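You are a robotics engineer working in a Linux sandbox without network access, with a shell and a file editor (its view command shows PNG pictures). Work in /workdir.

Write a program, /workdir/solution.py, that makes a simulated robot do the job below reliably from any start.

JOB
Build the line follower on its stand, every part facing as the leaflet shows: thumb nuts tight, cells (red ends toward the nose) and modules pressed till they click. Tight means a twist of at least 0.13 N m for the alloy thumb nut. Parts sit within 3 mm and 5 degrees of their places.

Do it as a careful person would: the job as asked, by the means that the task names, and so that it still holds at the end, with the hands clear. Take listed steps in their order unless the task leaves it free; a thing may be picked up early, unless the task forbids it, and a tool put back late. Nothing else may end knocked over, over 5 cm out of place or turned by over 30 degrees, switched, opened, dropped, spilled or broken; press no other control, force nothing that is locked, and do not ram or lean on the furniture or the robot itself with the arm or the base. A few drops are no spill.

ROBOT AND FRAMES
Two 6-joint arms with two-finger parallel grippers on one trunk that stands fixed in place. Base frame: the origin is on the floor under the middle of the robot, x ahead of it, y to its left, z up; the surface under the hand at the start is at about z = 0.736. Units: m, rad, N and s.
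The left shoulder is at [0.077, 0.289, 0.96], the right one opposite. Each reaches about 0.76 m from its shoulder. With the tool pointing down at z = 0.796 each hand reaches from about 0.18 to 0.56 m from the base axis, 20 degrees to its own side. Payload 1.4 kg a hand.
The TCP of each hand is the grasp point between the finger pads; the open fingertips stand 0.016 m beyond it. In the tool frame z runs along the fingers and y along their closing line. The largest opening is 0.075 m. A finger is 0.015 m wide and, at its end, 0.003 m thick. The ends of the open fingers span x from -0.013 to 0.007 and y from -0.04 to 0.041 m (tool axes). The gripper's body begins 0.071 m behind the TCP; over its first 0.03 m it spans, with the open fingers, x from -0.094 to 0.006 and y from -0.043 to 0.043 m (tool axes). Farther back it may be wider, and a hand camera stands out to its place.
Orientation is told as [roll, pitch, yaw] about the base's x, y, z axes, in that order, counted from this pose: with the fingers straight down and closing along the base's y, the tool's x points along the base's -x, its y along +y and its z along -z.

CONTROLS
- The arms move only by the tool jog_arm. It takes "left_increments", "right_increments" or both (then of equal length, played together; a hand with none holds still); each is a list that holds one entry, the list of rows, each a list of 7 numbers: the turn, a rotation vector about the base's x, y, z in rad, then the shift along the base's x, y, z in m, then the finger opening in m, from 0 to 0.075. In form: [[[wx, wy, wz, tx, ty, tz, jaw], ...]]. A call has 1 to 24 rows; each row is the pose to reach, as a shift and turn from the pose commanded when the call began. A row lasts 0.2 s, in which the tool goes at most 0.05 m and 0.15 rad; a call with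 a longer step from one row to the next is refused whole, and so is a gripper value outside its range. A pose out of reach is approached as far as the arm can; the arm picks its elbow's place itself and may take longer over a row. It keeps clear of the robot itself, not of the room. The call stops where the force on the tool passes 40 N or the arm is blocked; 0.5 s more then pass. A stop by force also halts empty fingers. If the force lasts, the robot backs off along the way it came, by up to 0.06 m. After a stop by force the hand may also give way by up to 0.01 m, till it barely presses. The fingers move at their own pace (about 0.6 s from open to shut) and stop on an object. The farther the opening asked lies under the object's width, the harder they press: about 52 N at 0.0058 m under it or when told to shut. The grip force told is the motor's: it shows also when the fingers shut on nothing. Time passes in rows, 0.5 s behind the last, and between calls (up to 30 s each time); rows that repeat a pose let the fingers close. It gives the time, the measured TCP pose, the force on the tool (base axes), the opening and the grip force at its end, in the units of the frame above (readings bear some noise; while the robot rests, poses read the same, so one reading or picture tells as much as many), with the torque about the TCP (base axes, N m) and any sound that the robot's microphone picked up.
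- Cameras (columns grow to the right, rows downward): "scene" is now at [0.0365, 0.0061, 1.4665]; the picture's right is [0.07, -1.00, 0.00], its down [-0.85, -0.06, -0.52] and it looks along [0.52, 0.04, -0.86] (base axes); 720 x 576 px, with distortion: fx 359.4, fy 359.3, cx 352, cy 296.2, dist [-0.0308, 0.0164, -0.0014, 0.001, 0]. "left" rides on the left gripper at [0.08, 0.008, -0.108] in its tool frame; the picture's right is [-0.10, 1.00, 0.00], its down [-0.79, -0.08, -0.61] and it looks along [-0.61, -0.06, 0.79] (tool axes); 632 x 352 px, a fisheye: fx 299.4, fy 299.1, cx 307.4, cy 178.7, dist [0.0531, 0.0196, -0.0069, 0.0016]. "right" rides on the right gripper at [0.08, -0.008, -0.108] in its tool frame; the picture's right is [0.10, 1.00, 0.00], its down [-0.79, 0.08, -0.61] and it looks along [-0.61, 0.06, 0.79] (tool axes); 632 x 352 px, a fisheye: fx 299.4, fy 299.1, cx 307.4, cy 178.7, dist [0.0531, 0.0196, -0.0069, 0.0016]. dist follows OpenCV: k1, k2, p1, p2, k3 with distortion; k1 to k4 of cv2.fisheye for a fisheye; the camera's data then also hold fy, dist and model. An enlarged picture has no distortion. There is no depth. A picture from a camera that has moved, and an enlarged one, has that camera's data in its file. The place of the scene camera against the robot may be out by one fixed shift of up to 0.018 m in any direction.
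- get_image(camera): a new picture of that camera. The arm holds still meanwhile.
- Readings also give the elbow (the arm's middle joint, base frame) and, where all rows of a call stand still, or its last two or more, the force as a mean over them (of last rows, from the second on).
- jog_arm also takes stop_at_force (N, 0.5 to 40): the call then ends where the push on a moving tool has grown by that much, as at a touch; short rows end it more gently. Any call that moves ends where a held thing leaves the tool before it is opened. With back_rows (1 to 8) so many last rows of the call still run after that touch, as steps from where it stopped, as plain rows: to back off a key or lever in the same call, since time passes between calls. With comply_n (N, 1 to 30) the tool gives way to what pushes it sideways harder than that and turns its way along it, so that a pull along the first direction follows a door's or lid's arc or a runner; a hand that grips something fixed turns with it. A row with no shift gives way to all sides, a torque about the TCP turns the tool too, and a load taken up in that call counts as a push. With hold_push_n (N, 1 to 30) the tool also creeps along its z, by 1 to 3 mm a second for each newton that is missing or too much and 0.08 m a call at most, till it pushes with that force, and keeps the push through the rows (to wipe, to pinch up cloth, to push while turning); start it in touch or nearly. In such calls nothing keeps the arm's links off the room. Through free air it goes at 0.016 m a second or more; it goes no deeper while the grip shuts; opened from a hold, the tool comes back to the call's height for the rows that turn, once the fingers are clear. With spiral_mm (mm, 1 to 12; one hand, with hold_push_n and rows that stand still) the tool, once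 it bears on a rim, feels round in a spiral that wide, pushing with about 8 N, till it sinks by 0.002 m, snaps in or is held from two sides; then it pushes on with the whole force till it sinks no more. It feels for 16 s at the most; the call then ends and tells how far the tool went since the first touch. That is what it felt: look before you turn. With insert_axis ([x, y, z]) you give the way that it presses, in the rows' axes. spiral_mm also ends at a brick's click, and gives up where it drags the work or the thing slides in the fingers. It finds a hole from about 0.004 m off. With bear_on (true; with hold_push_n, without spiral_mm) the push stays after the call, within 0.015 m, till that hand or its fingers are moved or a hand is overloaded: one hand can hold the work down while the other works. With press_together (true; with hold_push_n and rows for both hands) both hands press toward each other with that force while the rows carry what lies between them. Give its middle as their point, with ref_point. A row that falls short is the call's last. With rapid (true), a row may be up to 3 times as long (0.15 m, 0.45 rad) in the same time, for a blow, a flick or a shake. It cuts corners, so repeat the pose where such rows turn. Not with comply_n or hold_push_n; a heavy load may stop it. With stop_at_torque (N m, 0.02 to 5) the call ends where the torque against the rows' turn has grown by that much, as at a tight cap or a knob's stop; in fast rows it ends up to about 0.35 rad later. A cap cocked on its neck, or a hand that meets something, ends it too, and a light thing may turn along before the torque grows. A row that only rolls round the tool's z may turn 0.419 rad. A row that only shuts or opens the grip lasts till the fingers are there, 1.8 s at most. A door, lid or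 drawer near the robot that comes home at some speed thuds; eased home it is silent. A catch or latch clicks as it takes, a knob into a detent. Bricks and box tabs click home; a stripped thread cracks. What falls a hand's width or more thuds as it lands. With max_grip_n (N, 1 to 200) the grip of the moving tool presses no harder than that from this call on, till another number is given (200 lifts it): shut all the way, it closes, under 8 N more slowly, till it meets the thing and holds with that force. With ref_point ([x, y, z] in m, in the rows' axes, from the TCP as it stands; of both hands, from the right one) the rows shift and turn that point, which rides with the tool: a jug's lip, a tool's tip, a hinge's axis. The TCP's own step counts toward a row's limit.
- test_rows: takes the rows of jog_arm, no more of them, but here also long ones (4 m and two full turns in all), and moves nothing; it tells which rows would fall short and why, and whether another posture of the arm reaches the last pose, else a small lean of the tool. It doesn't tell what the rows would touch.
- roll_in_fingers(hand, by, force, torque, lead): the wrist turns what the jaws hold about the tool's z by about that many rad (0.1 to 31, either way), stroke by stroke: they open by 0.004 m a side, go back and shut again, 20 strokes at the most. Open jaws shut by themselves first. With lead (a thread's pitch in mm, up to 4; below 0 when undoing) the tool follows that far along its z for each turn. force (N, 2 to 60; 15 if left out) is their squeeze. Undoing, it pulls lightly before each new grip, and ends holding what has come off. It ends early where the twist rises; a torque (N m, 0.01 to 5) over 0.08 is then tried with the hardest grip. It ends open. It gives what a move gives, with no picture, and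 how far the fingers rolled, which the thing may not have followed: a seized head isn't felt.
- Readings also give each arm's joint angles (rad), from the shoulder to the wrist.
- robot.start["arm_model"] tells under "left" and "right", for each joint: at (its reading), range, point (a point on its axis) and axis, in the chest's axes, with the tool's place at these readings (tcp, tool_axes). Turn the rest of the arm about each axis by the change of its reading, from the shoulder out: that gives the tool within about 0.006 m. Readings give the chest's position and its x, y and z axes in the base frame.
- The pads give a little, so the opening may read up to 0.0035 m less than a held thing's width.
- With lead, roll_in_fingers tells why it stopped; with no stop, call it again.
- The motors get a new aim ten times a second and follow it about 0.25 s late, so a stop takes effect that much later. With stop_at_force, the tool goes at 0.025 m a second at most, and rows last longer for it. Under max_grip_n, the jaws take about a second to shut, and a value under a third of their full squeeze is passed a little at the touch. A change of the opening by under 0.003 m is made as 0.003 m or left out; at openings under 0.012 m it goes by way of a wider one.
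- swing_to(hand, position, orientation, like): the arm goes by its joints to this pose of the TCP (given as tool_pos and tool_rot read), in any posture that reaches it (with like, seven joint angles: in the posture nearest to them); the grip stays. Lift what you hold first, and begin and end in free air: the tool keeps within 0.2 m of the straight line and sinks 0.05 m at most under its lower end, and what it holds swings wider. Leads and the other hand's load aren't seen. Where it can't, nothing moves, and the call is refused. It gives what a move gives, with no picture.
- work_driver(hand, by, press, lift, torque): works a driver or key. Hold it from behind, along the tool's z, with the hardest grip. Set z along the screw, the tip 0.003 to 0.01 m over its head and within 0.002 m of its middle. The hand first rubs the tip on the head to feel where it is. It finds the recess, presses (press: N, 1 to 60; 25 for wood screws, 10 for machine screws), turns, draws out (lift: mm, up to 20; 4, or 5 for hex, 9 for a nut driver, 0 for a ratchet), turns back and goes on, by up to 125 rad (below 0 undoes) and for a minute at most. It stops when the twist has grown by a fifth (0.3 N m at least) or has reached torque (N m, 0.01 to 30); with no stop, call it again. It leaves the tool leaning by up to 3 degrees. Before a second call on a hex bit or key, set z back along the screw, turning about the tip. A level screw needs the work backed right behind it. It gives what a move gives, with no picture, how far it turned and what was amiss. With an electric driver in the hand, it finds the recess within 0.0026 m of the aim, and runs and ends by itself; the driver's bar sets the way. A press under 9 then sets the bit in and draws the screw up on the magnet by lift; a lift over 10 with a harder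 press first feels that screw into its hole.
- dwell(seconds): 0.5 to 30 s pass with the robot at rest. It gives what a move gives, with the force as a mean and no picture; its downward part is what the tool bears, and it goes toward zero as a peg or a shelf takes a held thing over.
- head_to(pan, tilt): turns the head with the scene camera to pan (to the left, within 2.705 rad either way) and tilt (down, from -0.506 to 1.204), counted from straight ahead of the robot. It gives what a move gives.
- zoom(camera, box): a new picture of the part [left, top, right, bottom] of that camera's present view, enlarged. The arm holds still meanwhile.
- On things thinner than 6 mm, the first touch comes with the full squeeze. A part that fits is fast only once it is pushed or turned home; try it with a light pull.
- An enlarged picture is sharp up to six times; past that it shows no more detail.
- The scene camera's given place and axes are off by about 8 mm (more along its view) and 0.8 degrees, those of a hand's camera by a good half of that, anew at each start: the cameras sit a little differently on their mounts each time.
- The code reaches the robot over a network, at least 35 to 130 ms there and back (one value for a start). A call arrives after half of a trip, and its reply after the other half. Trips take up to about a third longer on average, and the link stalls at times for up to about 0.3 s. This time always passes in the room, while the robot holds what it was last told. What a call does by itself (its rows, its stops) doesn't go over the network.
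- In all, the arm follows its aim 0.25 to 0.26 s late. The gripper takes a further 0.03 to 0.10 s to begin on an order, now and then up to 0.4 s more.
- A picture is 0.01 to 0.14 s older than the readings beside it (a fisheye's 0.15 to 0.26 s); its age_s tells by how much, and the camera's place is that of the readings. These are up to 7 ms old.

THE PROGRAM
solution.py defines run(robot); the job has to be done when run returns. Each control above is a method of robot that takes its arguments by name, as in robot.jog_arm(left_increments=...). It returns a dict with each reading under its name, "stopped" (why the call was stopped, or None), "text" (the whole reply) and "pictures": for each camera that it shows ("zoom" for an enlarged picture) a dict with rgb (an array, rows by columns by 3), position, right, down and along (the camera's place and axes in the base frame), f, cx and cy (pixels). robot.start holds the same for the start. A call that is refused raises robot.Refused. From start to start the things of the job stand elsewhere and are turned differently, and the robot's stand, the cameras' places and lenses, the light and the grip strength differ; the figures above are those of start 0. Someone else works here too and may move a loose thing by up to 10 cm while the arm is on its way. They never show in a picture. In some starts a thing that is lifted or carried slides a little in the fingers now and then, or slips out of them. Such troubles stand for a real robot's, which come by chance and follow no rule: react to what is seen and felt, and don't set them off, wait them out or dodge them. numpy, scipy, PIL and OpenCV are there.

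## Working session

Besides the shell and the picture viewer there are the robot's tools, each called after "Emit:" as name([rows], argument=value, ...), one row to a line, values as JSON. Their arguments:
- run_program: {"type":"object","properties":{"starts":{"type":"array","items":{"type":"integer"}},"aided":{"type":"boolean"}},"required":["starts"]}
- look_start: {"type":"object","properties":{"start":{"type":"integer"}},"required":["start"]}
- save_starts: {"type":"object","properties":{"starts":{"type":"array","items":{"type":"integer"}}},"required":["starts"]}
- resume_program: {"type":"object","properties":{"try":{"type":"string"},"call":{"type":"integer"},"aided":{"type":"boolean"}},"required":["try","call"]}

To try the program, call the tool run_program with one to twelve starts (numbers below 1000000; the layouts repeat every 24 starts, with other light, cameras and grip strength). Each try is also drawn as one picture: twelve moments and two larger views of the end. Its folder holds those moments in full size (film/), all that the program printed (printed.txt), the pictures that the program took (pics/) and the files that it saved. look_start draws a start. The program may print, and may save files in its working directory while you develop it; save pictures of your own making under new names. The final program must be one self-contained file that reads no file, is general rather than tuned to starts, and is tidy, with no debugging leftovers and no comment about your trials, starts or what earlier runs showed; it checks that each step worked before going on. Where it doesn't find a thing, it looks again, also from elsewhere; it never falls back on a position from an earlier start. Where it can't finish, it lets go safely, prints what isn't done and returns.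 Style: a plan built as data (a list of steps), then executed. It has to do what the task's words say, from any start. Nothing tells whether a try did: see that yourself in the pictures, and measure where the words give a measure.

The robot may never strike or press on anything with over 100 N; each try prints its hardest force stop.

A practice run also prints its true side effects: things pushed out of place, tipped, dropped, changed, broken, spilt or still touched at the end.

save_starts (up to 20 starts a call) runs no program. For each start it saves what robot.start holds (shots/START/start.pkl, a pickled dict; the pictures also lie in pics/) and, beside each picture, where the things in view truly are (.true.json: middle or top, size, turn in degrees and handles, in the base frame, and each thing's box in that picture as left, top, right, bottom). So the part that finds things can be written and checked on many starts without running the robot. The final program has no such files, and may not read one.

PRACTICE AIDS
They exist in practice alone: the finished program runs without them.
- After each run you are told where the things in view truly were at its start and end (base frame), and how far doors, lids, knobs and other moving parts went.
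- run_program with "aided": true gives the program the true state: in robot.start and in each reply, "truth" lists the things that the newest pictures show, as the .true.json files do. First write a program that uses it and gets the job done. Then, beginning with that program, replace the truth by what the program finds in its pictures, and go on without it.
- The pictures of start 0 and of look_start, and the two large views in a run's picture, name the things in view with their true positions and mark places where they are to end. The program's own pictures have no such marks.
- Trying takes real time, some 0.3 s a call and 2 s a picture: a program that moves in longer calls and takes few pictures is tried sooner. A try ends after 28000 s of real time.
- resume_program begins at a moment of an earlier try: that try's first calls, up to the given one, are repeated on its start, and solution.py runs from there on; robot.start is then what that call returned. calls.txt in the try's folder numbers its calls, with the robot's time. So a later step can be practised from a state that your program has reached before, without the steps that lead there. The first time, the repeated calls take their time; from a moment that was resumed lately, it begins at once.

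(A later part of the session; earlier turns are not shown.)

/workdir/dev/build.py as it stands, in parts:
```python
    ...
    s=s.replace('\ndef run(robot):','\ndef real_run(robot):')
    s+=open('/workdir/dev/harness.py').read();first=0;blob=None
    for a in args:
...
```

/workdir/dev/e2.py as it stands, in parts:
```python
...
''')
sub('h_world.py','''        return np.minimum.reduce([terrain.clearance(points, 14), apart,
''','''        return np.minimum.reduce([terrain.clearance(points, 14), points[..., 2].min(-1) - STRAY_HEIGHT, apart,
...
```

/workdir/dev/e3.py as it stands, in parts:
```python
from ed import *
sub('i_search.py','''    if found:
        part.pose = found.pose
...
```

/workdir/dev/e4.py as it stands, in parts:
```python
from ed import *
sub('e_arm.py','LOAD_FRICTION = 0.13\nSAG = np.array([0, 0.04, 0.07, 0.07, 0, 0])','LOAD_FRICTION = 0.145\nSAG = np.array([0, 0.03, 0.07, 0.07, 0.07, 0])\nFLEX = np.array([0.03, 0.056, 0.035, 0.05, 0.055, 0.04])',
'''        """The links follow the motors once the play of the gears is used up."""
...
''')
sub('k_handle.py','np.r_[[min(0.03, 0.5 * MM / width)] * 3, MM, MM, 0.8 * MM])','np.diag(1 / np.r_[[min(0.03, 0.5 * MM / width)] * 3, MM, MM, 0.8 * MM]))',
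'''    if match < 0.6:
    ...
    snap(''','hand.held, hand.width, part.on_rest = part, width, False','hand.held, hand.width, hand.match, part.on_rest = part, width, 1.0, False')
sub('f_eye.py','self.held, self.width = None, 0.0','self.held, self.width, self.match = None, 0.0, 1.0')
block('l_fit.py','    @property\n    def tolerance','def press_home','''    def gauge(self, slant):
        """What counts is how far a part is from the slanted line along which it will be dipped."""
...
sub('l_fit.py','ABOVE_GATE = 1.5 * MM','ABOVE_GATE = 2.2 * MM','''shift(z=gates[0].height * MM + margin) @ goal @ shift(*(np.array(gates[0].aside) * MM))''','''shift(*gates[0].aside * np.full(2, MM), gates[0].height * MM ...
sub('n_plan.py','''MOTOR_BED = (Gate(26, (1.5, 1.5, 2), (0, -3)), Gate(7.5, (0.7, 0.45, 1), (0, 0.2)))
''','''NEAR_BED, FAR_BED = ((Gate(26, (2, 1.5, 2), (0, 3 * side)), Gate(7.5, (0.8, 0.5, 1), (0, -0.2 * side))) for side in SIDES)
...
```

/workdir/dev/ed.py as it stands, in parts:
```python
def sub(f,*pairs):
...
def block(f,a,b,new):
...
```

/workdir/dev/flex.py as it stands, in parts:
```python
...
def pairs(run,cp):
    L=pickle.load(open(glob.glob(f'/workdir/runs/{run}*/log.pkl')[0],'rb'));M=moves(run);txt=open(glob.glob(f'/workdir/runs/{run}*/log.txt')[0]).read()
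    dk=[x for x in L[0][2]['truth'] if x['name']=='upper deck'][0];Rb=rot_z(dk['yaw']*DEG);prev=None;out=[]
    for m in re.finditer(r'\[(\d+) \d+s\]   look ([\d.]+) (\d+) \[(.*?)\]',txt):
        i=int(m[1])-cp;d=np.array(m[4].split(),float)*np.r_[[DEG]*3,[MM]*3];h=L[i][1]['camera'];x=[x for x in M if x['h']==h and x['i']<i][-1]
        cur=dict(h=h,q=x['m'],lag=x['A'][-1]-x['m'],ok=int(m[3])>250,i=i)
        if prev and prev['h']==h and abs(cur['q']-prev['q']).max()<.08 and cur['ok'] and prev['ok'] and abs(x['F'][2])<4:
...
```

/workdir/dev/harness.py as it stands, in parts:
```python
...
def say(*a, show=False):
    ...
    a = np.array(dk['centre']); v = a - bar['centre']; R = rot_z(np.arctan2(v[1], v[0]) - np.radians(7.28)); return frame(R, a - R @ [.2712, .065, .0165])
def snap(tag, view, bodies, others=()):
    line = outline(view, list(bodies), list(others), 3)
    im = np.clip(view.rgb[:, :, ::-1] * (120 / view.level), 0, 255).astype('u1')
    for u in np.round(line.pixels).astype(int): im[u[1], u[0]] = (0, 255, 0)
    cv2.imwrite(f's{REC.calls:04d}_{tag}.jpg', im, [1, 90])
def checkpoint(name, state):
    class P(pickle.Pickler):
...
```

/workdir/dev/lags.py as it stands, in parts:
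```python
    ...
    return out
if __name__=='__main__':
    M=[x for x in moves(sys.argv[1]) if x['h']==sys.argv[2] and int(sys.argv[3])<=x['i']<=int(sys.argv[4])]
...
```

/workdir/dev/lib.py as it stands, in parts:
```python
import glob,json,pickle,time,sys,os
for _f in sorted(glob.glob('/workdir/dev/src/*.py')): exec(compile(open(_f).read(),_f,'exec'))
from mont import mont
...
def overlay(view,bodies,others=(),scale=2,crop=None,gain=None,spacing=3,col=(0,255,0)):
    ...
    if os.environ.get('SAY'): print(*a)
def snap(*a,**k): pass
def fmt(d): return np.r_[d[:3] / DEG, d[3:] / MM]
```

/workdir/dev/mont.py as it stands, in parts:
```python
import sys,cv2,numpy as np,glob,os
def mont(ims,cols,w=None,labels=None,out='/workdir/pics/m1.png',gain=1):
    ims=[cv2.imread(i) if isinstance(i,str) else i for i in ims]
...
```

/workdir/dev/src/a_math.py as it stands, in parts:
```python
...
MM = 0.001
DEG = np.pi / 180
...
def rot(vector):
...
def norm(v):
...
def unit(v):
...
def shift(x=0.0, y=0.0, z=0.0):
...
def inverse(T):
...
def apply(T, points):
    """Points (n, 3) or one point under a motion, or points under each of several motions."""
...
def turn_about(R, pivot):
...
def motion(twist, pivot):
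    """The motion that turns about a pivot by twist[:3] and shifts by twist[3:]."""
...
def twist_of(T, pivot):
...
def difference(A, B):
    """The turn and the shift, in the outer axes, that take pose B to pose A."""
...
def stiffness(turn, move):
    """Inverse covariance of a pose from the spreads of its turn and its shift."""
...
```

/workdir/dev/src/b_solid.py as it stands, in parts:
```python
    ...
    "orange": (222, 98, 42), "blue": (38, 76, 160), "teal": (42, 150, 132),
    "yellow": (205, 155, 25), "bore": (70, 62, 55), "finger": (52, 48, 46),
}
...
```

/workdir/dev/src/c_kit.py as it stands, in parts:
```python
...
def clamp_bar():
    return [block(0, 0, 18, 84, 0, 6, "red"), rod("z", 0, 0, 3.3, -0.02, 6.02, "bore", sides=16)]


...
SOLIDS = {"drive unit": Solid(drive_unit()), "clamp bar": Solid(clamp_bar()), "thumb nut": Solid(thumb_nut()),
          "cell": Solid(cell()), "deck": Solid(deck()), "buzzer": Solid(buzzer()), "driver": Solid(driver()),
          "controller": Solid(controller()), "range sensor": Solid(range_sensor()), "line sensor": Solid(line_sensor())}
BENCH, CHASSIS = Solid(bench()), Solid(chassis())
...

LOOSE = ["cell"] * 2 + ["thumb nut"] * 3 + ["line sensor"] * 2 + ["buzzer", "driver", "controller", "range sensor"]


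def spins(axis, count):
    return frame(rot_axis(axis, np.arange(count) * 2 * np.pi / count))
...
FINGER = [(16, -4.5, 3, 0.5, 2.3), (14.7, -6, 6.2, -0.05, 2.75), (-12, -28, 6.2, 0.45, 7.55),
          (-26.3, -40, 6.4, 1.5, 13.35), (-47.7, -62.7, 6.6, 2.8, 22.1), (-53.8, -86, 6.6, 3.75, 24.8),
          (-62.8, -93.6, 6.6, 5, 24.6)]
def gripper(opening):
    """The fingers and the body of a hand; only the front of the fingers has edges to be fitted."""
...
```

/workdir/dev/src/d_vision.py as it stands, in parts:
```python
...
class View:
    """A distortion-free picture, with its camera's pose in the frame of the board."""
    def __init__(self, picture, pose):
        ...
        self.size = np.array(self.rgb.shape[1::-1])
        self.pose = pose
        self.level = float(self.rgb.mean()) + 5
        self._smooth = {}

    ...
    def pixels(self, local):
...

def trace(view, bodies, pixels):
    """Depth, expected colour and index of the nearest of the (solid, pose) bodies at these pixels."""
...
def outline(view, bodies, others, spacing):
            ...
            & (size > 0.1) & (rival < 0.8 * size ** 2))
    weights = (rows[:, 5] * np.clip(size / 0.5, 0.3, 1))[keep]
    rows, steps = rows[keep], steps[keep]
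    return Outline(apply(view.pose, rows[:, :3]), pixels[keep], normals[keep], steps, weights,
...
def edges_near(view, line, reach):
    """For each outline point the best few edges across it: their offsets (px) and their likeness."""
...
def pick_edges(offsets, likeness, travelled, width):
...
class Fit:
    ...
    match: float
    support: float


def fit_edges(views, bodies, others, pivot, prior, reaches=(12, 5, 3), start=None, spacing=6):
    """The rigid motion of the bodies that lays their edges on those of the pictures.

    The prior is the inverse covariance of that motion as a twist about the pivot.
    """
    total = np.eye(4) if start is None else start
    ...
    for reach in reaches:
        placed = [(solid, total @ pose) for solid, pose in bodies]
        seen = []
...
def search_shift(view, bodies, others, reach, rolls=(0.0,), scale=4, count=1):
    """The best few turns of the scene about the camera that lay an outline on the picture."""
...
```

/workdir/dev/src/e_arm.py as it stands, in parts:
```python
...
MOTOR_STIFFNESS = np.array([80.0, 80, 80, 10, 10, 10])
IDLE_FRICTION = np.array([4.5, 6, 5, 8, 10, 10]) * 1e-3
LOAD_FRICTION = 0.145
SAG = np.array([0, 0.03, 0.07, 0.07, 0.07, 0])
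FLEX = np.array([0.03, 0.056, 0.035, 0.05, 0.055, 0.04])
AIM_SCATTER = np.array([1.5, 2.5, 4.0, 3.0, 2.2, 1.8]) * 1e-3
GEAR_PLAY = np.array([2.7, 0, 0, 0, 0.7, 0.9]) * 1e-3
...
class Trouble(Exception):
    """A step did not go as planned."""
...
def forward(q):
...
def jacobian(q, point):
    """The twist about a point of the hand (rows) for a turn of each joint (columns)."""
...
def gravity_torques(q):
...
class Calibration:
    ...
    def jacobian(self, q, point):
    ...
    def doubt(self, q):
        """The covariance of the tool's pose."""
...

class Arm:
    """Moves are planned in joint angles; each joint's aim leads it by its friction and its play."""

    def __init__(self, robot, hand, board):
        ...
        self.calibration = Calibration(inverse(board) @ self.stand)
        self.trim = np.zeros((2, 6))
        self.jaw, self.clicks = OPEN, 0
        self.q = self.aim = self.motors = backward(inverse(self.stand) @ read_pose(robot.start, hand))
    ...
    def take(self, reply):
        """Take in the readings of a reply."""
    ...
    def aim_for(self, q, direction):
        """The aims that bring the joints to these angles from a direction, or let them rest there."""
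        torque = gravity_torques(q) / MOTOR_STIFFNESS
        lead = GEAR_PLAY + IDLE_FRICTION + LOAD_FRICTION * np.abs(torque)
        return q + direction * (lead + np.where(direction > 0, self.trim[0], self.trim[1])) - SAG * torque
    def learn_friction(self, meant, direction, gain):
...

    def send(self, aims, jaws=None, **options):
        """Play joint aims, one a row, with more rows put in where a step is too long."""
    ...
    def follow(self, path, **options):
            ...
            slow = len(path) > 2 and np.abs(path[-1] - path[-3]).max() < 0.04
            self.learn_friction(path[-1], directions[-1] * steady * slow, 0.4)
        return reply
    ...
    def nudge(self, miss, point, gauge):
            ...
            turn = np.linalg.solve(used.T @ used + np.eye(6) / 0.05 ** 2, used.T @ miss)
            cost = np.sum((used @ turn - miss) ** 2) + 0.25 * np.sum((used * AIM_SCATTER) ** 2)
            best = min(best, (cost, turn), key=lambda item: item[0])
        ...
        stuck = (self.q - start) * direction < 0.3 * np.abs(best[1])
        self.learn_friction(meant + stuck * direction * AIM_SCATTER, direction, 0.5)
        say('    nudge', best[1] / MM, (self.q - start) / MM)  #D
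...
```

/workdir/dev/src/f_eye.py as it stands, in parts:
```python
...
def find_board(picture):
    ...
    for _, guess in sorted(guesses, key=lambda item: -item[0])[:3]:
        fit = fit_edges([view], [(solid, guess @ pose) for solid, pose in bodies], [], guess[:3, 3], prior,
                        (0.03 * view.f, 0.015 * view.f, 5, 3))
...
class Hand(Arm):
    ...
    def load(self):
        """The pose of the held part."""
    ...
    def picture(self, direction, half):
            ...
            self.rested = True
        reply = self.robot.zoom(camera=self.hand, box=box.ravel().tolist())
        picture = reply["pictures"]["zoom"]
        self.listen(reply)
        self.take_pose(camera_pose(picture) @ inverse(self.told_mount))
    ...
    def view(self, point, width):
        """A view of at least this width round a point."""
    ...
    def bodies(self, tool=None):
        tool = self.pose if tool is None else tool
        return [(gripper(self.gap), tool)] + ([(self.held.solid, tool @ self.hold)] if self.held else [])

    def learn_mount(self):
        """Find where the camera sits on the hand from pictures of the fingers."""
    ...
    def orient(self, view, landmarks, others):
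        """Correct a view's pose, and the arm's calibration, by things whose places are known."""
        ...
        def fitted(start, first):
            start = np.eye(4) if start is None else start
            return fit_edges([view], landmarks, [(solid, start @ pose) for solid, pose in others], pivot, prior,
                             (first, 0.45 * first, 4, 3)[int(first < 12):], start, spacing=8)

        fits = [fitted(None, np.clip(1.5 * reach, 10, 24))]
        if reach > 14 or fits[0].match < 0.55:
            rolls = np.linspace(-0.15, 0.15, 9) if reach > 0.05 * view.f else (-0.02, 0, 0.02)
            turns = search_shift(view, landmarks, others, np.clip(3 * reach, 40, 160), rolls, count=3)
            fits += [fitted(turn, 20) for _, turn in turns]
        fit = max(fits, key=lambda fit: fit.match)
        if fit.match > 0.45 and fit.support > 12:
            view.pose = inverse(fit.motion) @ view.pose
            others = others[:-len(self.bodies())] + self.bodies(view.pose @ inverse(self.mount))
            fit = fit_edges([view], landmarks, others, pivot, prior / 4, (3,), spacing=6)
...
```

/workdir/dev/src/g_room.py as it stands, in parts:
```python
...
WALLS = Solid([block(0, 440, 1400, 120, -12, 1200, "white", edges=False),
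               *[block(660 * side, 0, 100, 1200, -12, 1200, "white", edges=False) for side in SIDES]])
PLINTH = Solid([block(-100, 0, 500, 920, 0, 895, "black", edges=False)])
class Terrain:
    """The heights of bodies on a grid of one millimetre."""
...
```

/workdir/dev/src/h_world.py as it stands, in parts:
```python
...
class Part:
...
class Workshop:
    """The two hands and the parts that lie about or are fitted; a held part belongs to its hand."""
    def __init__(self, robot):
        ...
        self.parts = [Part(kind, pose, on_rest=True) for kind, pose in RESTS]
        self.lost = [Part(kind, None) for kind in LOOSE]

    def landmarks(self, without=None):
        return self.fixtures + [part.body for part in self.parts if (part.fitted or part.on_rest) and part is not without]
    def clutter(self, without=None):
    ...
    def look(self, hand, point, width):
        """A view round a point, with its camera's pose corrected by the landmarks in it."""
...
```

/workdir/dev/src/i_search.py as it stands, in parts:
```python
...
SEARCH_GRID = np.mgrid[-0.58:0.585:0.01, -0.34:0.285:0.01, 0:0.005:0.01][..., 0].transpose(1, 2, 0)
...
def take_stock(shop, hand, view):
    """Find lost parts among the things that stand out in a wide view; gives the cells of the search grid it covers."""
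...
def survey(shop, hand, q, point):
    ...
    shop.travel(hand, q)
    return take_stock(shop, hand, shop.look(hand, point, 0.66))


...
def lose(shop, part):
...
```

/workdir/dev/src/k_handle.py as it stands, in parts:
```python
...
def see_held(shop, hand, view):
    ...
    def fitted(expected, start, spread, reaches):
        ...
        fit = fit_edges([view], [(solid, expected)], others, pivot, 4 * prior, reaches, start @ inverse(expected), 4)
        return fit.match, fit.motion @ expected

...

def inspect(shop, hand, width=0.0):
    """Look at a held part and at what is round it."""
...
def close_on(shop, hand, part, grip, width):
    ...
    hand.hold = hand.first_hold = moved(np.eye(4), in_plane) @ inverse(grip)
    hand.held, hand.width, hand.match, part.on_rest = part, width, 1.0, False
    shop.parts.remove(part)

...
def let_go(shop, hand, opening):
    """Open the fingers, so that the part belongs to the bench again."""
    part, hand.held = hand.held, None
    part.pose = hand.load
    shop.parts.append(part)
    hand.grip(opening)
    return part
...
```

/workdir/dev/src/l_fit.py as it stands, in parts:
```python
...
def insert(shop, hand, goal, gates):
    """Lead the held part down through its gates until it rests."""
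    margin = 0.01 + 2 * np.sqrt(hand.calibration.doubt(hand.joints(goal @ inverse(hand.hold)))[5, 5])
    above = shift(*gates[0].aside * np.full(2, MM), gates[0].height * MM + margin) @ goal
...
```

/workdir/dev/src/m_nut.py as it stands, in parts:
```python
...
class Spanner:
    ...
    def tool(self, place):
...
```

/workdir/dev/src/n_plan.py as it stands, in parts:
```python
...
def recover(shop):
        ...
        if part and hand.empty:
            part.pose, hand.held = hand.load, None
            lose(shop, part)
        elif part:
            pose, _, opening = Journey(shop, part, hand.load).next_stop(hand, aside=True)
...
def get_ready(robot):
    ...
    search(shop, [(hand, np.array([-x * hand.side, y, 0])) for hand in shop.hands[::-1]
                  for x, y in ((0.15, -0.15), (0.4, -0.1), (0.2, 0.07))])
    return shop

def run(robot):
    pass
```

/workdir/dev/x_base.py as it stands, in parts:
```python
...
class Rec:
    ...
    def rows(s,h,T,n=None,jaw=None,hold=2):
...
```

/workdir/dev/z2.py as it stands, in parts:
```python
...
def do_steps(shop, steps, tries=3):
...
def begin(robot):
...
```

```bash
cd /workdir/dev; cat > e5.py <<'E'
from ed import *
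sub('e_arm.py','''IDLE_FRICTION = np.array([4.5, 6, 5, 8, 10, 10]) * 1e-3
LOAD_FRICTION = 0.145
SAG = np.array([0, 0.03, 0.07, 0.07, 0.07, 0])
''','','AIM_SCATTER = np.array([1.5, 2.5, 4.0, 3.0, 2.2, 1.8]) * 1e-3','AIM_SCATTER = np.array([2.0, 2.8, 4.0, 3.0, 2.6, 2.2]) * 1e-3',
'''class Arm:
''','''class Friction:
    """How far each motor's aim has to lead its joint: a fixed part, a part that grows with the load, and a sag."""

    SPREAD = np.array([0.0025, 0.025, 0.035])

    def __init__(self):
        self.values = np.c_[np.array([5.5, 6, 5.5, 9, 10, 10]) * 1e-3, np.full(6, 0.145), np.full(6, 0.035)]
        self.covariance = np.tile(np.diag(self.SPREAD ** 2), (6, 1, 1))

    @staticmethod
    def terms(q, direction):
        torque = gravity_torques(q) / MOTOR_STIFFNESS
        return np.stack([direction, direction * np.abs(torque), -torque], axis=-1)

    def lead(self, q, direction):
        return np.sum(self.terms(q, direction) * self.values, axis=-1)

    def learn(self, q, direction, short):
        """Take in by how much the joints that had a direction fell short."""
        terms = self.terms(q, direction) * np.abs(direction)[:, None]
        self.covariance += 0.06 * (np.diag(self.SPREAD ** 2) - self.covariance)
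        linked = np.einsum("jab,jb->ja", self.covariance, terms)
        gain = linked / (np.sum(linked * terms, axis=1) + AIM_SCATTER ** 2)[:, None]
        self.covariance -= gain[:, :, None] * linked[:, None]
        self.values = np.clip(self.values + gain * np.clip(short, -0.008, 0.008)[:, None], [0, 0.05, -0.15], [0.02, 0.25, 0.2])


class Arm:
''','''        self.trim = np.zeros((2, 6))
''','''        self.friction, self.weight = Friction(), 0.0
''')
block('e_arm.py','        torque = gravity_torques(q) / MOTOR_STIFFNESS\n        lead = GEAR','    def send(','''        carrying = self.weight * jacobian(q, forward(q)[..., :3, 3])[..., 5, :] / MOTOR_STIFFNESS
        return q + direction * GEAR_PLAY + self.friction.lead(q, direction) + carrying

''')
sub('e_arm.py','self.learn_friction(path[-1], directions[-1] * steady * slow, 0.4)','self.friction.learn(self.q, directions[-1] * steady * slow, path[-1] - self.q)',
'self.learn_friction(meant + stuck * direction * AIM_SCATTER, direction, 0.5)','self.friction.learn(self.q, direction, meant + stuck * direction * AIM_SCATTER - self.q)',
'+ 0.25 * np.sum((used * AIM_SCATTER) ** 2)','+ 0.5 * np.sum((used * AIM_SCATTER) ** 2)')
sub('c_kit.py','''"controller", "range sensor"]

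''','''"controller", "range sensor"]
WEIGHTS = {"drive unit": 0.7, "cell": 0.45, "deck": 0.35}

''')
sub('k_handle.py','''hand.held, hand.width, hand.match, part.on_rest = part, width, 1.0, False
''','''hand.held, hand.width, hand.weight, hand.match = part, width, WEIGHTS.get(part.kind, 0.0), 1.0
    part.on_rest = False
''','''    part, hand.held = hand.held, None
    part.pose = hand.load
    shop.parts.append(part)
''','''    part = hand.give_up()
    shop.parts.append(part)
''')
sub('n_plan.py','''            part.pose, hand.held = hand.load, None
            lose(shop, part)
''','''            lose(shop, hand.give_up())
''')
sub('f_eye.py','''    def send(self, aims''','''    def give_up(self):
        """The part that was held, with its last pose."""
        part, self.held, self.weight = self.held, None, 0.0
        part.pose = self.load
        return part

    def send(self, aims''','''        reply = self.robot.zoom(camera=self.hand, box=box.ravel().tolist())
''','''        reply = self.robot.zoom(camera=self.hand, box=box.ravel().tolist())
        keep(self, reply)  #D
''')
sub('l_fit.py','margin = 0.01 + 2','margin = 0.014 + 2')
sub('h_world.py',"""        self.lost = [Part(kind, None) for kind in LOOSE]
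""","""        self.lost = [Part(kind, None) for kind in LOOSE]
        globals()['SHOP'] = self  #D
""")
s=open('harness.py').read()
i=s.index('def snap(');k=s.index('def run(robot)')
s=s[:i]+'''def snap(tag, view, bodies, others=()):
    with open('snaps.pkl', 'ab') as f: f.write(dumps((REC.calls, tag, view.pose, list(bodies), list(others))))
def keep(hand, reply):
    p = dict(reply['pictures']['zoom']); p['rgb'] = cv2.imencode('.jpg', np.ascontiguousarray(p['rgb'][:, :, ::-1]), [1, 96, cv2.IMWRITE_JPEG_SAMPLING_FACTOR, cv2.IMWRITE_JPEG_SAMPLING_FACTOR_444])[1]
    open(f'v{REC.calls:04d}.pkl', 'wb').write(dumps((SHOP, hand, p)))
'''+open('pk.py').read()+'''def checkpoint(name, state): open(f'cp_{REC.calls:04d}_{name}.pkl', 'wb').write(dumps(state))
def restore(blob):
    import io
    shop = loads(io.BytesIO(zlib.decompress(base64.b64decode(blob)))); shop.ground = Terrain(shop.fixtures + shop.room); globals()['SHOP'] = shop
    return shop
'''+s[k:]
open('harness.py','w').write(s)
E
cat > pk.py <<'E'
def dumps(state):
    import io
    class P(pickle.Pickler):
        def persistent_id(s, o):
            if o is REC: return 'robot'
            if isinstance(o, Terrain): return 'terrain'
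            if isinstance(o, Solid):
                for k, v in dict(SOLIDS, CHASSIS=CHASSIS, BENCH=BENCH, WALLS=WALLS, PLINTH=PLINTH).items():
                    if o is v: return k
                return float(2 * (abs(o.corners[0, 1]) - FINGER[0][3] * MM))
    f = io.BytesIO(); P(f).dump(state); return f.getvalue()
def loads(f):
    class U(pickle.Unpickler):
        def persistent_load(s, k): return gripper(k) if isinstance(k, float) else globals().get('REC') if k == 'robot' else None if k == 'terrain' else SOLIDS.get(k) or globals()[k]
        def find_class(s, m, n): return globals()[n] if n in globals() and isinstance(globals()[n], type) and not m.startswith('numpy') else super().find_class(m, n)
    return U(f).load()
E
python e5.py
cat >> lib.py <<'E'
exec(open('/workdir/dev/pk.py').read())
def keep(*a): pass
def checkpoint(*a): pass
IDLE_FRICTION = np.array([4.5, 6, 5, 8, 10, 10]) * 1e-3; LOAD_FRICTION=.14; SAG=np.full(6,.035)
def folder(run): return glob.glob(f'/workdir/runs/{run}' + ('' if '_' in run else '_*'))[0]
def stored(run,call):
    shop,hand,p=loads(open(f'{folder(run)}/v{call:04d}.pkl','rb'));p['rgb']=cv2.imdecode(p['rgb'],1)[:,:,::-1].copy();return shop,hand,p
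def replay(run,call):
    shop,hand,p=stored(run,call);shop.ground=Terrain(shop.fixtures+shop.room)
    class R:
        n=call
        def zoom(s,**k): s.n+=1;return dict(text='',pictures=dict(zoom=stored(run,s.n-1)[2]))
    hand.robot=R();hand.rested=True;return shop,hand
E
cat > M <<'E'
#!/usr/bin/env python
# M run cols size call[_tag]...   (run/call selects another run)
import os,sys;os.chdir('/workdir/dev');sys.path.insert(0,'.')
from lib import *
run,cols,size=sys.argv[1],int(sys.argv[2]),int(sys.argv[3]);ims=[]
for a in sys.argv[4:]:
    r,_,a=a.rpartition('/');r=r or run;n,_,t=a.partition('_');n=int(n);f=open(folder(r)+'/snaps.pkl','rb');S=[]
    try:
        while True:
            x=loads(f)
            if x[0]==n and x[1].startswith(t): S.append(x)
            if x[0]>n: break
    except EOFError: pass
    shop,hand,p=stored(r,n)
    for _,tag,pose,bodies,others in S[-1:] or [(n,'raw',hand.camera,shop.landmarks(),hand.bodies())]:
        im=cv2.resize(overlay(View(p,pose),bodies,others,1,gain=120/(p['rgb'].mean()+5),spacing=4),(size,size),interpolation=cv2.INTER_AREA);cv2.putText(im,f'{n} {tag}',(3,14),0,.5,(0,255,255),1);ims.append(im)
while len(ims)%cols: ims.append(ims[0]*0)
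cv2.imwrite('/workdir/pics/m1.png',np.vstack([np.hstack(ims[i:i+cols]) for i in range(0,len(ims),cols)]))
E
cat > u7.py <<'E'
from lib import *
L=pickle.load(open('../runs/020_start12/log.pkl','rb'));P=sorted(glob.glob('../runs/020_start12/pics/*zoom.json'))
class R:
    start=L[0][2];n=0
    def zoom(s,**k): s.n+=1;return dict(text='',pictures=dict(zoom=load(P[s.n-1][:-5])))
for c in('left','right'): R.start['pictures'][c]['rgb']=np.zeros((352,632,3))
r=R();w=Workshop(r);H=w.hands[1]
H.mount=loads(open('../runs/020_start12/cp_0041_ready.pkl','rb')).hands[1].mount
H.take(L[9][2]);H.aim=H.motors;r.n=5
v=H.view(np.array([.15,-.15,0]),.66);p0=v.pose;print(v.f,np.sqrt(np.diag(H.calibration.doubt(H.q))))
a=overlay(v,w.landmarks(),H.bodies(),1);t=time.time();f=H.orient(v,w.landmarks(),w.room);print(f.match,f.support,time.time()-t,fmt(difference(v.pose,p0)))
mont([a,overlay(v,w.landmarks(),H.bodies(),1)],2,500)
E
python u7.py
```

```text
267.7 [0.101 0.1   0.062 0.032 0.032 0.035]
0.19294694227584167 155.58830732507255 0.3468348979949951 [0. 0. 0. 0. 0. 0.]
```

View /workdir/pics/m1.png

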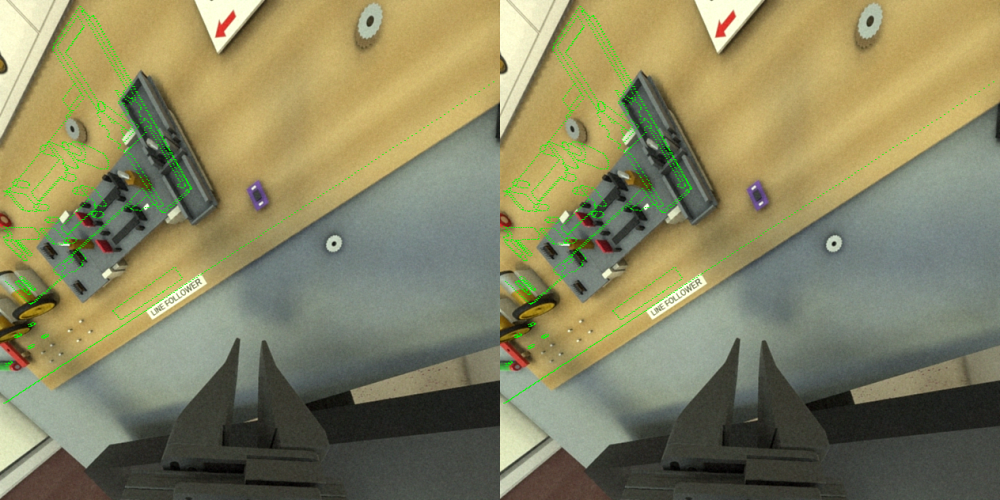

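```bash
cd /workdir/dev; cat > e6.py <<'E'
from ed import *
sub('f_eye.py','''            rolls = np.linspace(-0.15, 0.15, 9) if reach > 0.05 * view.f else (-0.02, 0, 0.02)
            turns = search_shift(view, landmarks, others, np.clip(3 * reach, 40, 160), rolls, count=3)
            fits += [fitted(turn, 20) for _, turn in turns]
''','''            variances, turns = np.linalg.eigh(doubt[:3, :3])
            steps = (doubt[:, :3] @ turns / np.sqrt(variances)).T[1:]
            rolls, guesses = np.linspace(-0.12, 0.12, 7) if reach > 0.05 * view.f else (-0.02, 0, 0.02), []
            for counts in itertools.product(*[range(-2, 3) if norm(step[:3]) > 0.03 else [0] for step in steps]):
                start = motion(counts @ steps, pivot)
                found = search_shift(view, shifted(landmarks, start), shifted(others, start), np.clip(3 * reach, 40, 80), rolls, count=3)
                guesses += [(score, turn @ start) for score, turn in found]
            fits += [fitted(guess, 20) for _, guess in sorted(guesses, key=lambda guess: -guess[0])[:4]]
''','''            start = np.eye(4) if start is None else start
            return fit_edges([view], landmarks, [(solid, start @ pose) for solid, pose in others], pivot, prior,
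''','''            return fit_edges([view], landmarks, shifted(others, start) + self.bodies(), pivot, prior,
''','fitted(None,','fitted(np.eye(4),','''        tool = self.pose
        pivot, others = tool[:3, 3], others + self.bodies()
        doubt = self.calibration.doubt(self.q)
''','''        pivot, doubt = self.pose[:3, 3], self.calibration.doubt(self.q)
''','others = others[:-len(self.bodies())] + self','others = others + self',
'''found = search_shift(view, shifted(landmarks, start), shifted(others, start), np.clip(3 * reach, 40, 80), rolls, count=3)''',
'''found = search_shift(view, shifted(landmarks, start), shifted(others, start) + self.bodies(),
                                     np.clip(3 * reach, 40, 80), rolls, count=3)''',
'''        if fit.match > 0.45 and fit.support > 12:
''','''        view.oriented = fit.match > 0.45 and fit.support > (12 if reach < 0.05 * view.f else 120)
        if view.oriented:
''')
sub('d_vision.py','''        self.pose = pose
''','''        self.pose, self.oriented = pose, False
''','''def trace(view''','''def shifted(bodies, T):
    return [(solid, T @ pose) for solid, pose in bodies]


def trace(view''','placed = [(solid, total @ pose) for solid, pose in bodies]','placed = shifted(bodies, total)')
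sub('f_eye.py','[(solid, guess @ pose) for solid, pose in bodies]','shifted(bodies, guess)')
sub('i_search.py','''    return take_stock(shop, hand, shop.look(hand, point, 0.66))
''','''    view = shop.look(hand, point, 0.66)
    if not view.oriented and len(hand.calibration.sightings) < 3:
        return np.zeros(SEARCH_GRID.shape[:2], bool)
    return take_stock(shop, hand, view)
''')
sub('n_plan.py','((0.15, -0.15), (0.4, -0.1), (0.2, 0.07))','((0.12, -0.08), (0.38, -0.12), (0.25, 0.07))')
E
python e6.py; python u7.py; cat > z3.py <<'E'
def experiment(robot):
    do_steps(begin(robot), range(0, 7), 1)
E
python build.py z2.py z3.py
```

```text
267.7 [0.101 0.1   0.062 0.032 0.032 0.035]
0.6981728637975778 803.4664668051912 1.9779739379882812 [  6.77    5.144  -0.884  12.489 -15.971  17.915]
```

Emit:
run_program(starts=[12], aided=true)

```text
start 12: the program ran to its end; ended at 201 s after 124 calls; force stops 0; side effects: lf bar is still touched; picture: runs/022_start12/film.png
truly, at the start (base frame, m): drive unit middle [0.47, 0.47, 0.778], turned -82.0 degrees; drive unit middle [0.484, 0.371, 0.778], turned -82.0 degrees; clamp bar middle [0.422, 0.541, 0.761], turned -82.0 degrees; upper deck middle [0.598, -0.106, 0.762], turned -82.0 degrees; lithium cell middle [0.395, 0.635, 0.743], turned 73.0 degrees; line sensor middle [0.446, -0.031, 0.753], turned -82.0 degrees; lithium cell middle [0.587, 0.363, 0.755], turned 76.0 degrees; line sensor middle [0.651, -0.199, 0.753], turned -152.0 degrees; alloy thumb nut middle [0.594, 0.145, 0.752], turned -96.0 degrees; alloy thumb nut middle [0.513, -0.158, 0.752], turned -167.0 degrees; alloy thumb nut middle [0.367, -0.098, 0.74], turned -113.0 degrees; controller board middle [0.412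, -0.262, 0.749], turned -88.0 degrees; driver module middle [0.569, -0.238, 0.755], turned -52.0 degrees; buzzer module middle [0.556, -0.177, 0.755], turned -75.0 degrees; range sensor middle [0.483, -0.277, 0.754], turned -78.0 degrees
truly, at the end (base frame, m): drive unit middle [0.552, 0.046, 0.782], turned 98.0 degrees; drive unit middle [0.471, 0.036, 0.782], turned -82.0 degrees; clamp bar middle [0.507, 0.04, 0.829], turned -81.0 degrees; upper deck middle [0.598, -0.106, 0.762], turned -82.0 degrees; lithium cell middle [0.395, 0.635, 0.743], turned 73.0 degrees; line sensor middle [0.446, -0.031, 0.753], turned -82.0 degrees; lithium cell middle [0.588, 0.363, 0.755], turned 76.0 degrees; line sensor middle [0.651, -0.199, 0.753], turned -152.0 degrees; alloy thumb nut middle [0.594, 0.145, 0.752], turned -96.0 degrees; alloy thumb nut middle [0.513, -0.158, 0.752], turned -167.0 degrees; alloy thumb nut middle [0.367, -0.098, 0.74], turned -113.0 degrees; controller board middle [0.412, -0.263, 0.748], turned -87.0 degrees; driver module middle [0.569, -0.238, 0.755], turned -52.0 degrees; buzzer module middle [0.556, -0.177, 0.755], turned -75.0 degrees; range sensor middle [0.483, -0.277, 0.754], turned -78.0 degrees; robot chassis middle [0.496, 0.154, 0.783], turned -82.0 degrees
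TROUBLE 2 the clamp bar does not show in the fingers
ddle), width))
    ~~~~~~~~^^^^^^^^^^^^^^^^^^^^^^^^^^^^^^^^^^^^^^^^^^^^^^^^^^^^^^^^^^^^^^^^^^^^
  File "solution.py", line 2003, in see_held
    raise Trouble(f"the {hand.held.kind} does not show in the fingers")
<run_path>.Trouble: the clamp bar does not show in the fingers

During handling of the above exception, another exception occurred:

Traceback (most recent call last):
  File "solution.py", line 2453, in run
    try: experiment(REC)
         ~~~~~~~~~~^^^^^
  File "solution.py", line 2489, in experiment
    do_steps(begin(robot), range(0, 7), 1)
    ~~~~~~~~^^^^^^^^^^^^^^^^^^^^^^^^^^^^^^
  File "solution.py", line 2474, in do_steps
    recover(shop)
    ~~~~~~~^^^^^^
  File "solution.py", line 2373, in recover
    pose, _, opening = Journey(shop, part, hand.load).next_stop(hand, aside=True)
                       ~~~~~~~~~~~~~~~~~~~~~~~~~~~~~~~~~~~~~~~~^^^^^^^^^^^^^^^^^^
  File "solution.py", line 1943, in next_stop
    return self.next_stop(hand, aside)
           ~~~~~~~~~~~~~~^^^^^^^^^^^^^
  File "solution.py", line 1945, in next_stop
    raise Trouble(f"there is no place to put the {self.part.kind} down")
<run_path>.Trouble: there is no place to put the clamp bar down

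calls 124 sim 200 real 251
```

```bash
cd /workdir/dev; ./L 022 150 | grep -c nudge;  ./L 022 150 | grep -E 'done|PARTS' | cut -c1-60; ./L 022 150 | grep -A22 'STEP 2' | tail -14; ./M 022 4 320 119 121 124 123 2>&1 | tail -1
```

```text
31
[38 95s] PARTS line [176. -75. 7.] thum [311. -26. 6.] thum 
[66 128s] done 0 33 s 28 calls
[93 162s] done 1 35 s 27 calls
[100 173s] nudge [0. 2.42 0. 0. 0. 0.] [0. -0.11 -0.06 0.28 1.14 0.]
[101 174s] nudge [0. 2.42 0. 0. -2.76 -3.23] [0. 5.51 -0.75 0.74 -3.61 -3.15]
[101 174s] settled [-0.07 -0.2 0.06 -0.02 -0.37 -1.08] [0.84 -2.13 1.18]
[102 174s] gripped 16.8 of 18.0 43.6
[104 176s] look 0.54 118 [-0.26 0.07 -0.02 0.65 0.12 0.56]
[104 176s] held 0.64 [-0.59 -0.17 -0.38 0.15 0.2 0.06]
[104 176s] stop 0.19 True [114. 0. 51.8] tilt 0.0 along [0.01 0.34 -0.94] 34.0
[105 180s] travel left 15 to [113.88 -34.78 94.87] miss [-0.23 0.25 -0.01 -0.19 -0.33 -2.81] None
[106 180s] look 0.8 817 [-0.4 -0.05 -0.11 -0.19 2.06 -0.09]
[106 180s] slide search 0.54 -199.88 0.73 27.93 [-0.34 36.29 0.13 4.35 0.49 3.23]
[106 180s] held 0.73 [-0.08 36.35 0.03 4.24 0.51 3.29]
[108 184s] nudge [0. 5.24 0. -11.29 -13.15 0.] [0. 0.81 -0.68 -7.8 -15.92 0.]
[109 185s] nudge [0. 4.26 0. 0. 0. -17.54] [0. 4.58 2.09 -5.86 0. -17.79]
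[110 185s] look 0.72 499 [-0.02 0.16 -0.05 1.49 1.7 0.42]
FileNotFoundError: [Errno 2] No such file or directory: '/workdir/runs/022_start12/v0119.pkl'
```

```bash
cd /workdir/dev; cat > u8.py <<'E'
from lib import *
def quality(view,bodies,others,crop=True):
    line=outline(view,bodies,others,4);o,l=edges_near(view,line,3);w=np.minimum(1.5*pick_edges(o,l,np.zeros(len(o)),2.5)[1],1)
    im=np.clip(view.rgb[:,:,::-1]*(120/view.level),0,255).astype('u1').copy()
    for u,x in zip(np.round(line.pixels).astype(int),w): cv2.circle(im,tuple(map(int,u)),1,(0,255,0) if x>.6 else (0,255,255) if x>.3 else (255,0,255),-1)
    if crop:
        c=(line.pixels.min(0)+line.pixels.max(0))/2;h=np.ptp(line.pixels,axis=0).max()/2+12;im=cv2.getRectSubPix(im,(int(2*h),int(2*h)),(float(int(c[0]))+.5,float(int(c[1]))+.5))
    return im
if __name__=='__main__':
  ims=[]
  for c in (106,104):
    w,H=replay('022',c);v=w.look(H,H.pose[:3,3],.2);T=v.pose@inverse(H.mount)
    f=fit_edges([v],H.bodies(T)[1:],w.landmarks()+H.bodies(T)[:1],T[:3,3],stiffness(.02,.001),(12,6,3))
    ims.append(quality(v,shifted(H.bodies(T)[1:],f.motion),w.landmarks()+H.bodies(T)[:1]))
  ims.append(quality(v,w.landmarks(),H.bodies(T),False))
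  mont(ims,3,420)
E
python u8.py
```

```text
(no output)
```

View /workdir/pics/m1.png

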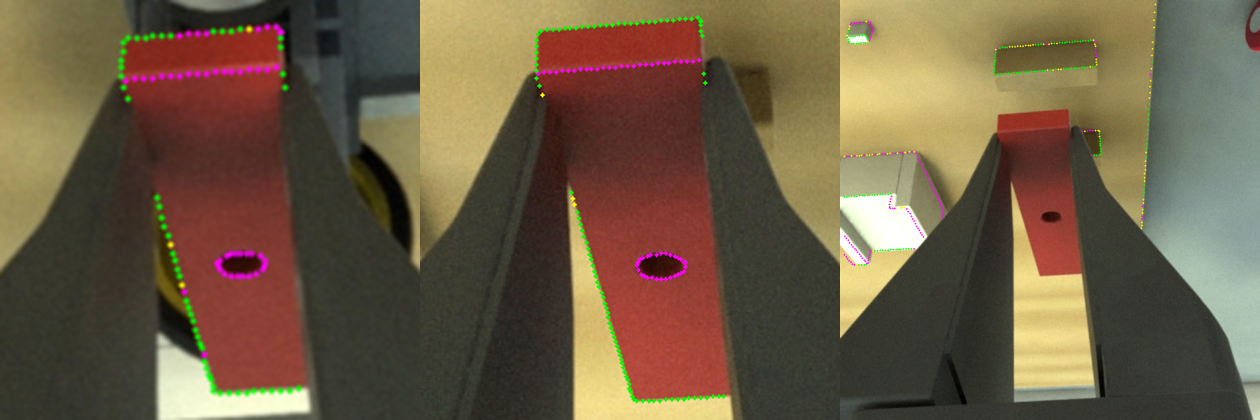

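```bash
cd /workdir/dev; cat > e7.py <<'E'
from ed import *
sub('b_solid.py','"finger": (52, 48, 46),','"finger": (52, 48, 46), "maroon": (80, 18, 20),')
sub('c_kit.py','6.02, "bore"','6.02, "maroon"')
sub('d_vision.py','''    weights = (rows[:, 5] * np.clip(size / 0.5, 0.3, 1))[keep]
''','''    crease = own.all(0) & (np.ptp(colour[0] / colour[1], axis=1) < 0.01)
    weights = (rows[:, 5] * np.clip(size / 0.5, 0.3, 1) * np.where(crease, 0.6, 1))[keep]
''','''    support: float

''','''    support: float

    @property
    def worth(self):
        """The length of outline that was found, less a share of what was not."""
        return self.support * (1.4 - 0.4 / max(self.match, 0.05))

''')
block('k_handle.py','        return fit.match, fit.motion @ expected','def inspect','''        return fit, fit.motion @ expected

    fit, pose = fitted(tool @ hand.first_hold, tool @ hand.hold, 1, (16, 8, 4, 3))
    if fit.match < min(0.6, hand.match - 0.1):
        guesses = []
        for angle in np.array([0, -10, 10, -22, 22, -36, 36]) * DEG:
            turned = turn_about(rot(tool[:3, 1] * angle), pivot) @ tool @ hand.hold
            for score, turn in search_shift(view, [(solid, turned)], others, 0.1 * view.f):
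                guesses.append((score * (1 - 0.4 * abs(angle)), shift(*(apply(turn, pivot) - pivot)) @ turned))
        starts = [guess for _, guess in sorted(guesses, key=lambda guess: -guess[0])[:3]]
        ray = unit(pivot - view.pose[:3, 3])
        starts = [shift(*(depth * MM * ray)) @ start for start in starts for depth in (0, 7, -7)]
        slid = max([(fit, pose)] + [fitted(start, start, 5, (14, 7, 4, 3)) for start in starts], key=lambda item: item[0].worth)
        say('  slide search', fit.match, fit.worth, slid[0].match, slid[0].worth, fmt(axes.T @ twist_of(slid[1] @ inverse(pose), pivot)))  #D
        if slid[0].match > fit.match + 0.1:
            fit, pose = slid
            hand.first_hold = inverse(tool) @ pose
    say('  held', fit.match, fmt(axes.T @ twist_of(pose @ inverse(tool @ hand.hold), pivot)))  #D
    hand.hold, hand.match = inverse(tool) @ pose, fit.match
    snap('held', view, shop.landmarks() + hand.bodies(tool), shop.clutter())  #D
    if fit.match < 0.3:
        raise Trouble(f"the {hand.held.kind} does not show in the fingers")


''')
E
python e7.py; cat > z3.py <<'E'
def experiment(robot):
    do_steps(begin(robot), range(2, 7), 1)
E
python build.py z2.py z3.py ../runs/022_start12/cp_0093_after1.pkl
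```

```text
resume 022_start12 93
```

Emit:
resume_program(try="022_start12", call=93, aided=true)

```text
start 12: the program ran to its end; ended at 201 s after 29 calls; force stops 0; side effects: none; picture: runs/023_start12/film.png
truly, at the start (base frame, m): drive unit middle [0.47, 0.47, 0.778], turned -82.0 degrees; drive unit middle [0.484, 0.371, 0.778], turned -82.0 degrees; clamp bar middle [0.422, 0.541, 0.761], turned -82.0 degrees; upper deck middle [0.598, -0.106, 0.762], turned -82.0 degrees; lithium cell middle [0.395, 0.635, 0.743], turned 73.0 degrees; line sensor middle [0.446, -0.031, 0.753], turned -82.0 degrees; lithium cell middle [0.587, 0.363, 0.755], turned 76.0 degrees; line sensor middle [0.651, -0.199, 0.753], turned -152.0 degrees; alloy thumb nut middle [0.594, 0.145, 0.752], turned -96.0 degrees; alloy thumb nut middle [0.513, -0.158, 0.752], turned -167.0 degrees; alloy thumb nut middle [0.367, -0.098, 0.74], turned -113.0 degrees; controller board middle [0.412, -0.262, 0.749], turned -88.0 degrees; driver module middle [0.569, -0.238, 0.755], turned -52.0 degrees; buzzer module middle [0.556, -0.177, 0.755], turned -75.0 degrees; range sensor middle [0.483, -0.277, 0.754], turned -78.0 degrees
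truly, at the end (base frame, m): drive unit middle [0.552, 0.046, 0.782], turned 98.0 degrees; drive unit middle [0.471, 0.036, 0.782], turned -82.0 degrees; clamp bar middle [0.511, 0.041, 0.798], turned -81.0 degrees; upper deck middle [0.598, -0.106, 0.762], turned -82.0 degrees; lithium cell middle [0.395, 0.635, 0.743], turned 73.0 degrees; line sensor middle [0.446, -0.031, 0.753], turned -82.0 degrees; lithium cell middle [0.588, 0.363, 0.755], turned 76.0 degrees; line sensor middle [0.651, -0.199, 0.753], turned -152.0 degrees; alloy thumb nut middle [0.594, 0.145, 0.752], turned -96.0 degrees; alloy thumb nut middle [0.513, -0.158, 0.752], turned -167.0 degrees; alloy thumb nut middle [0.367, -0.098, 0.74], turned -113.0 degrees; controller board middle [0.412, -0.263, 0.748], turned -87.0 degrees; driver module middle [0.569, -0.238, 0.755], turned -52.0 degrees; buzzer module middle [0.556, -0.177, 0.755], turned -75.0 degrees; range sensor middle [0.483, -0.277, 0.754], turned -78.0 degrees; robot chassis middle [0.496, 0.154, 0.783], turned -82.0 degrees
TROUBLE 3 the thumb nut is no longer where it was
calls 122 sim 200 real 36
```

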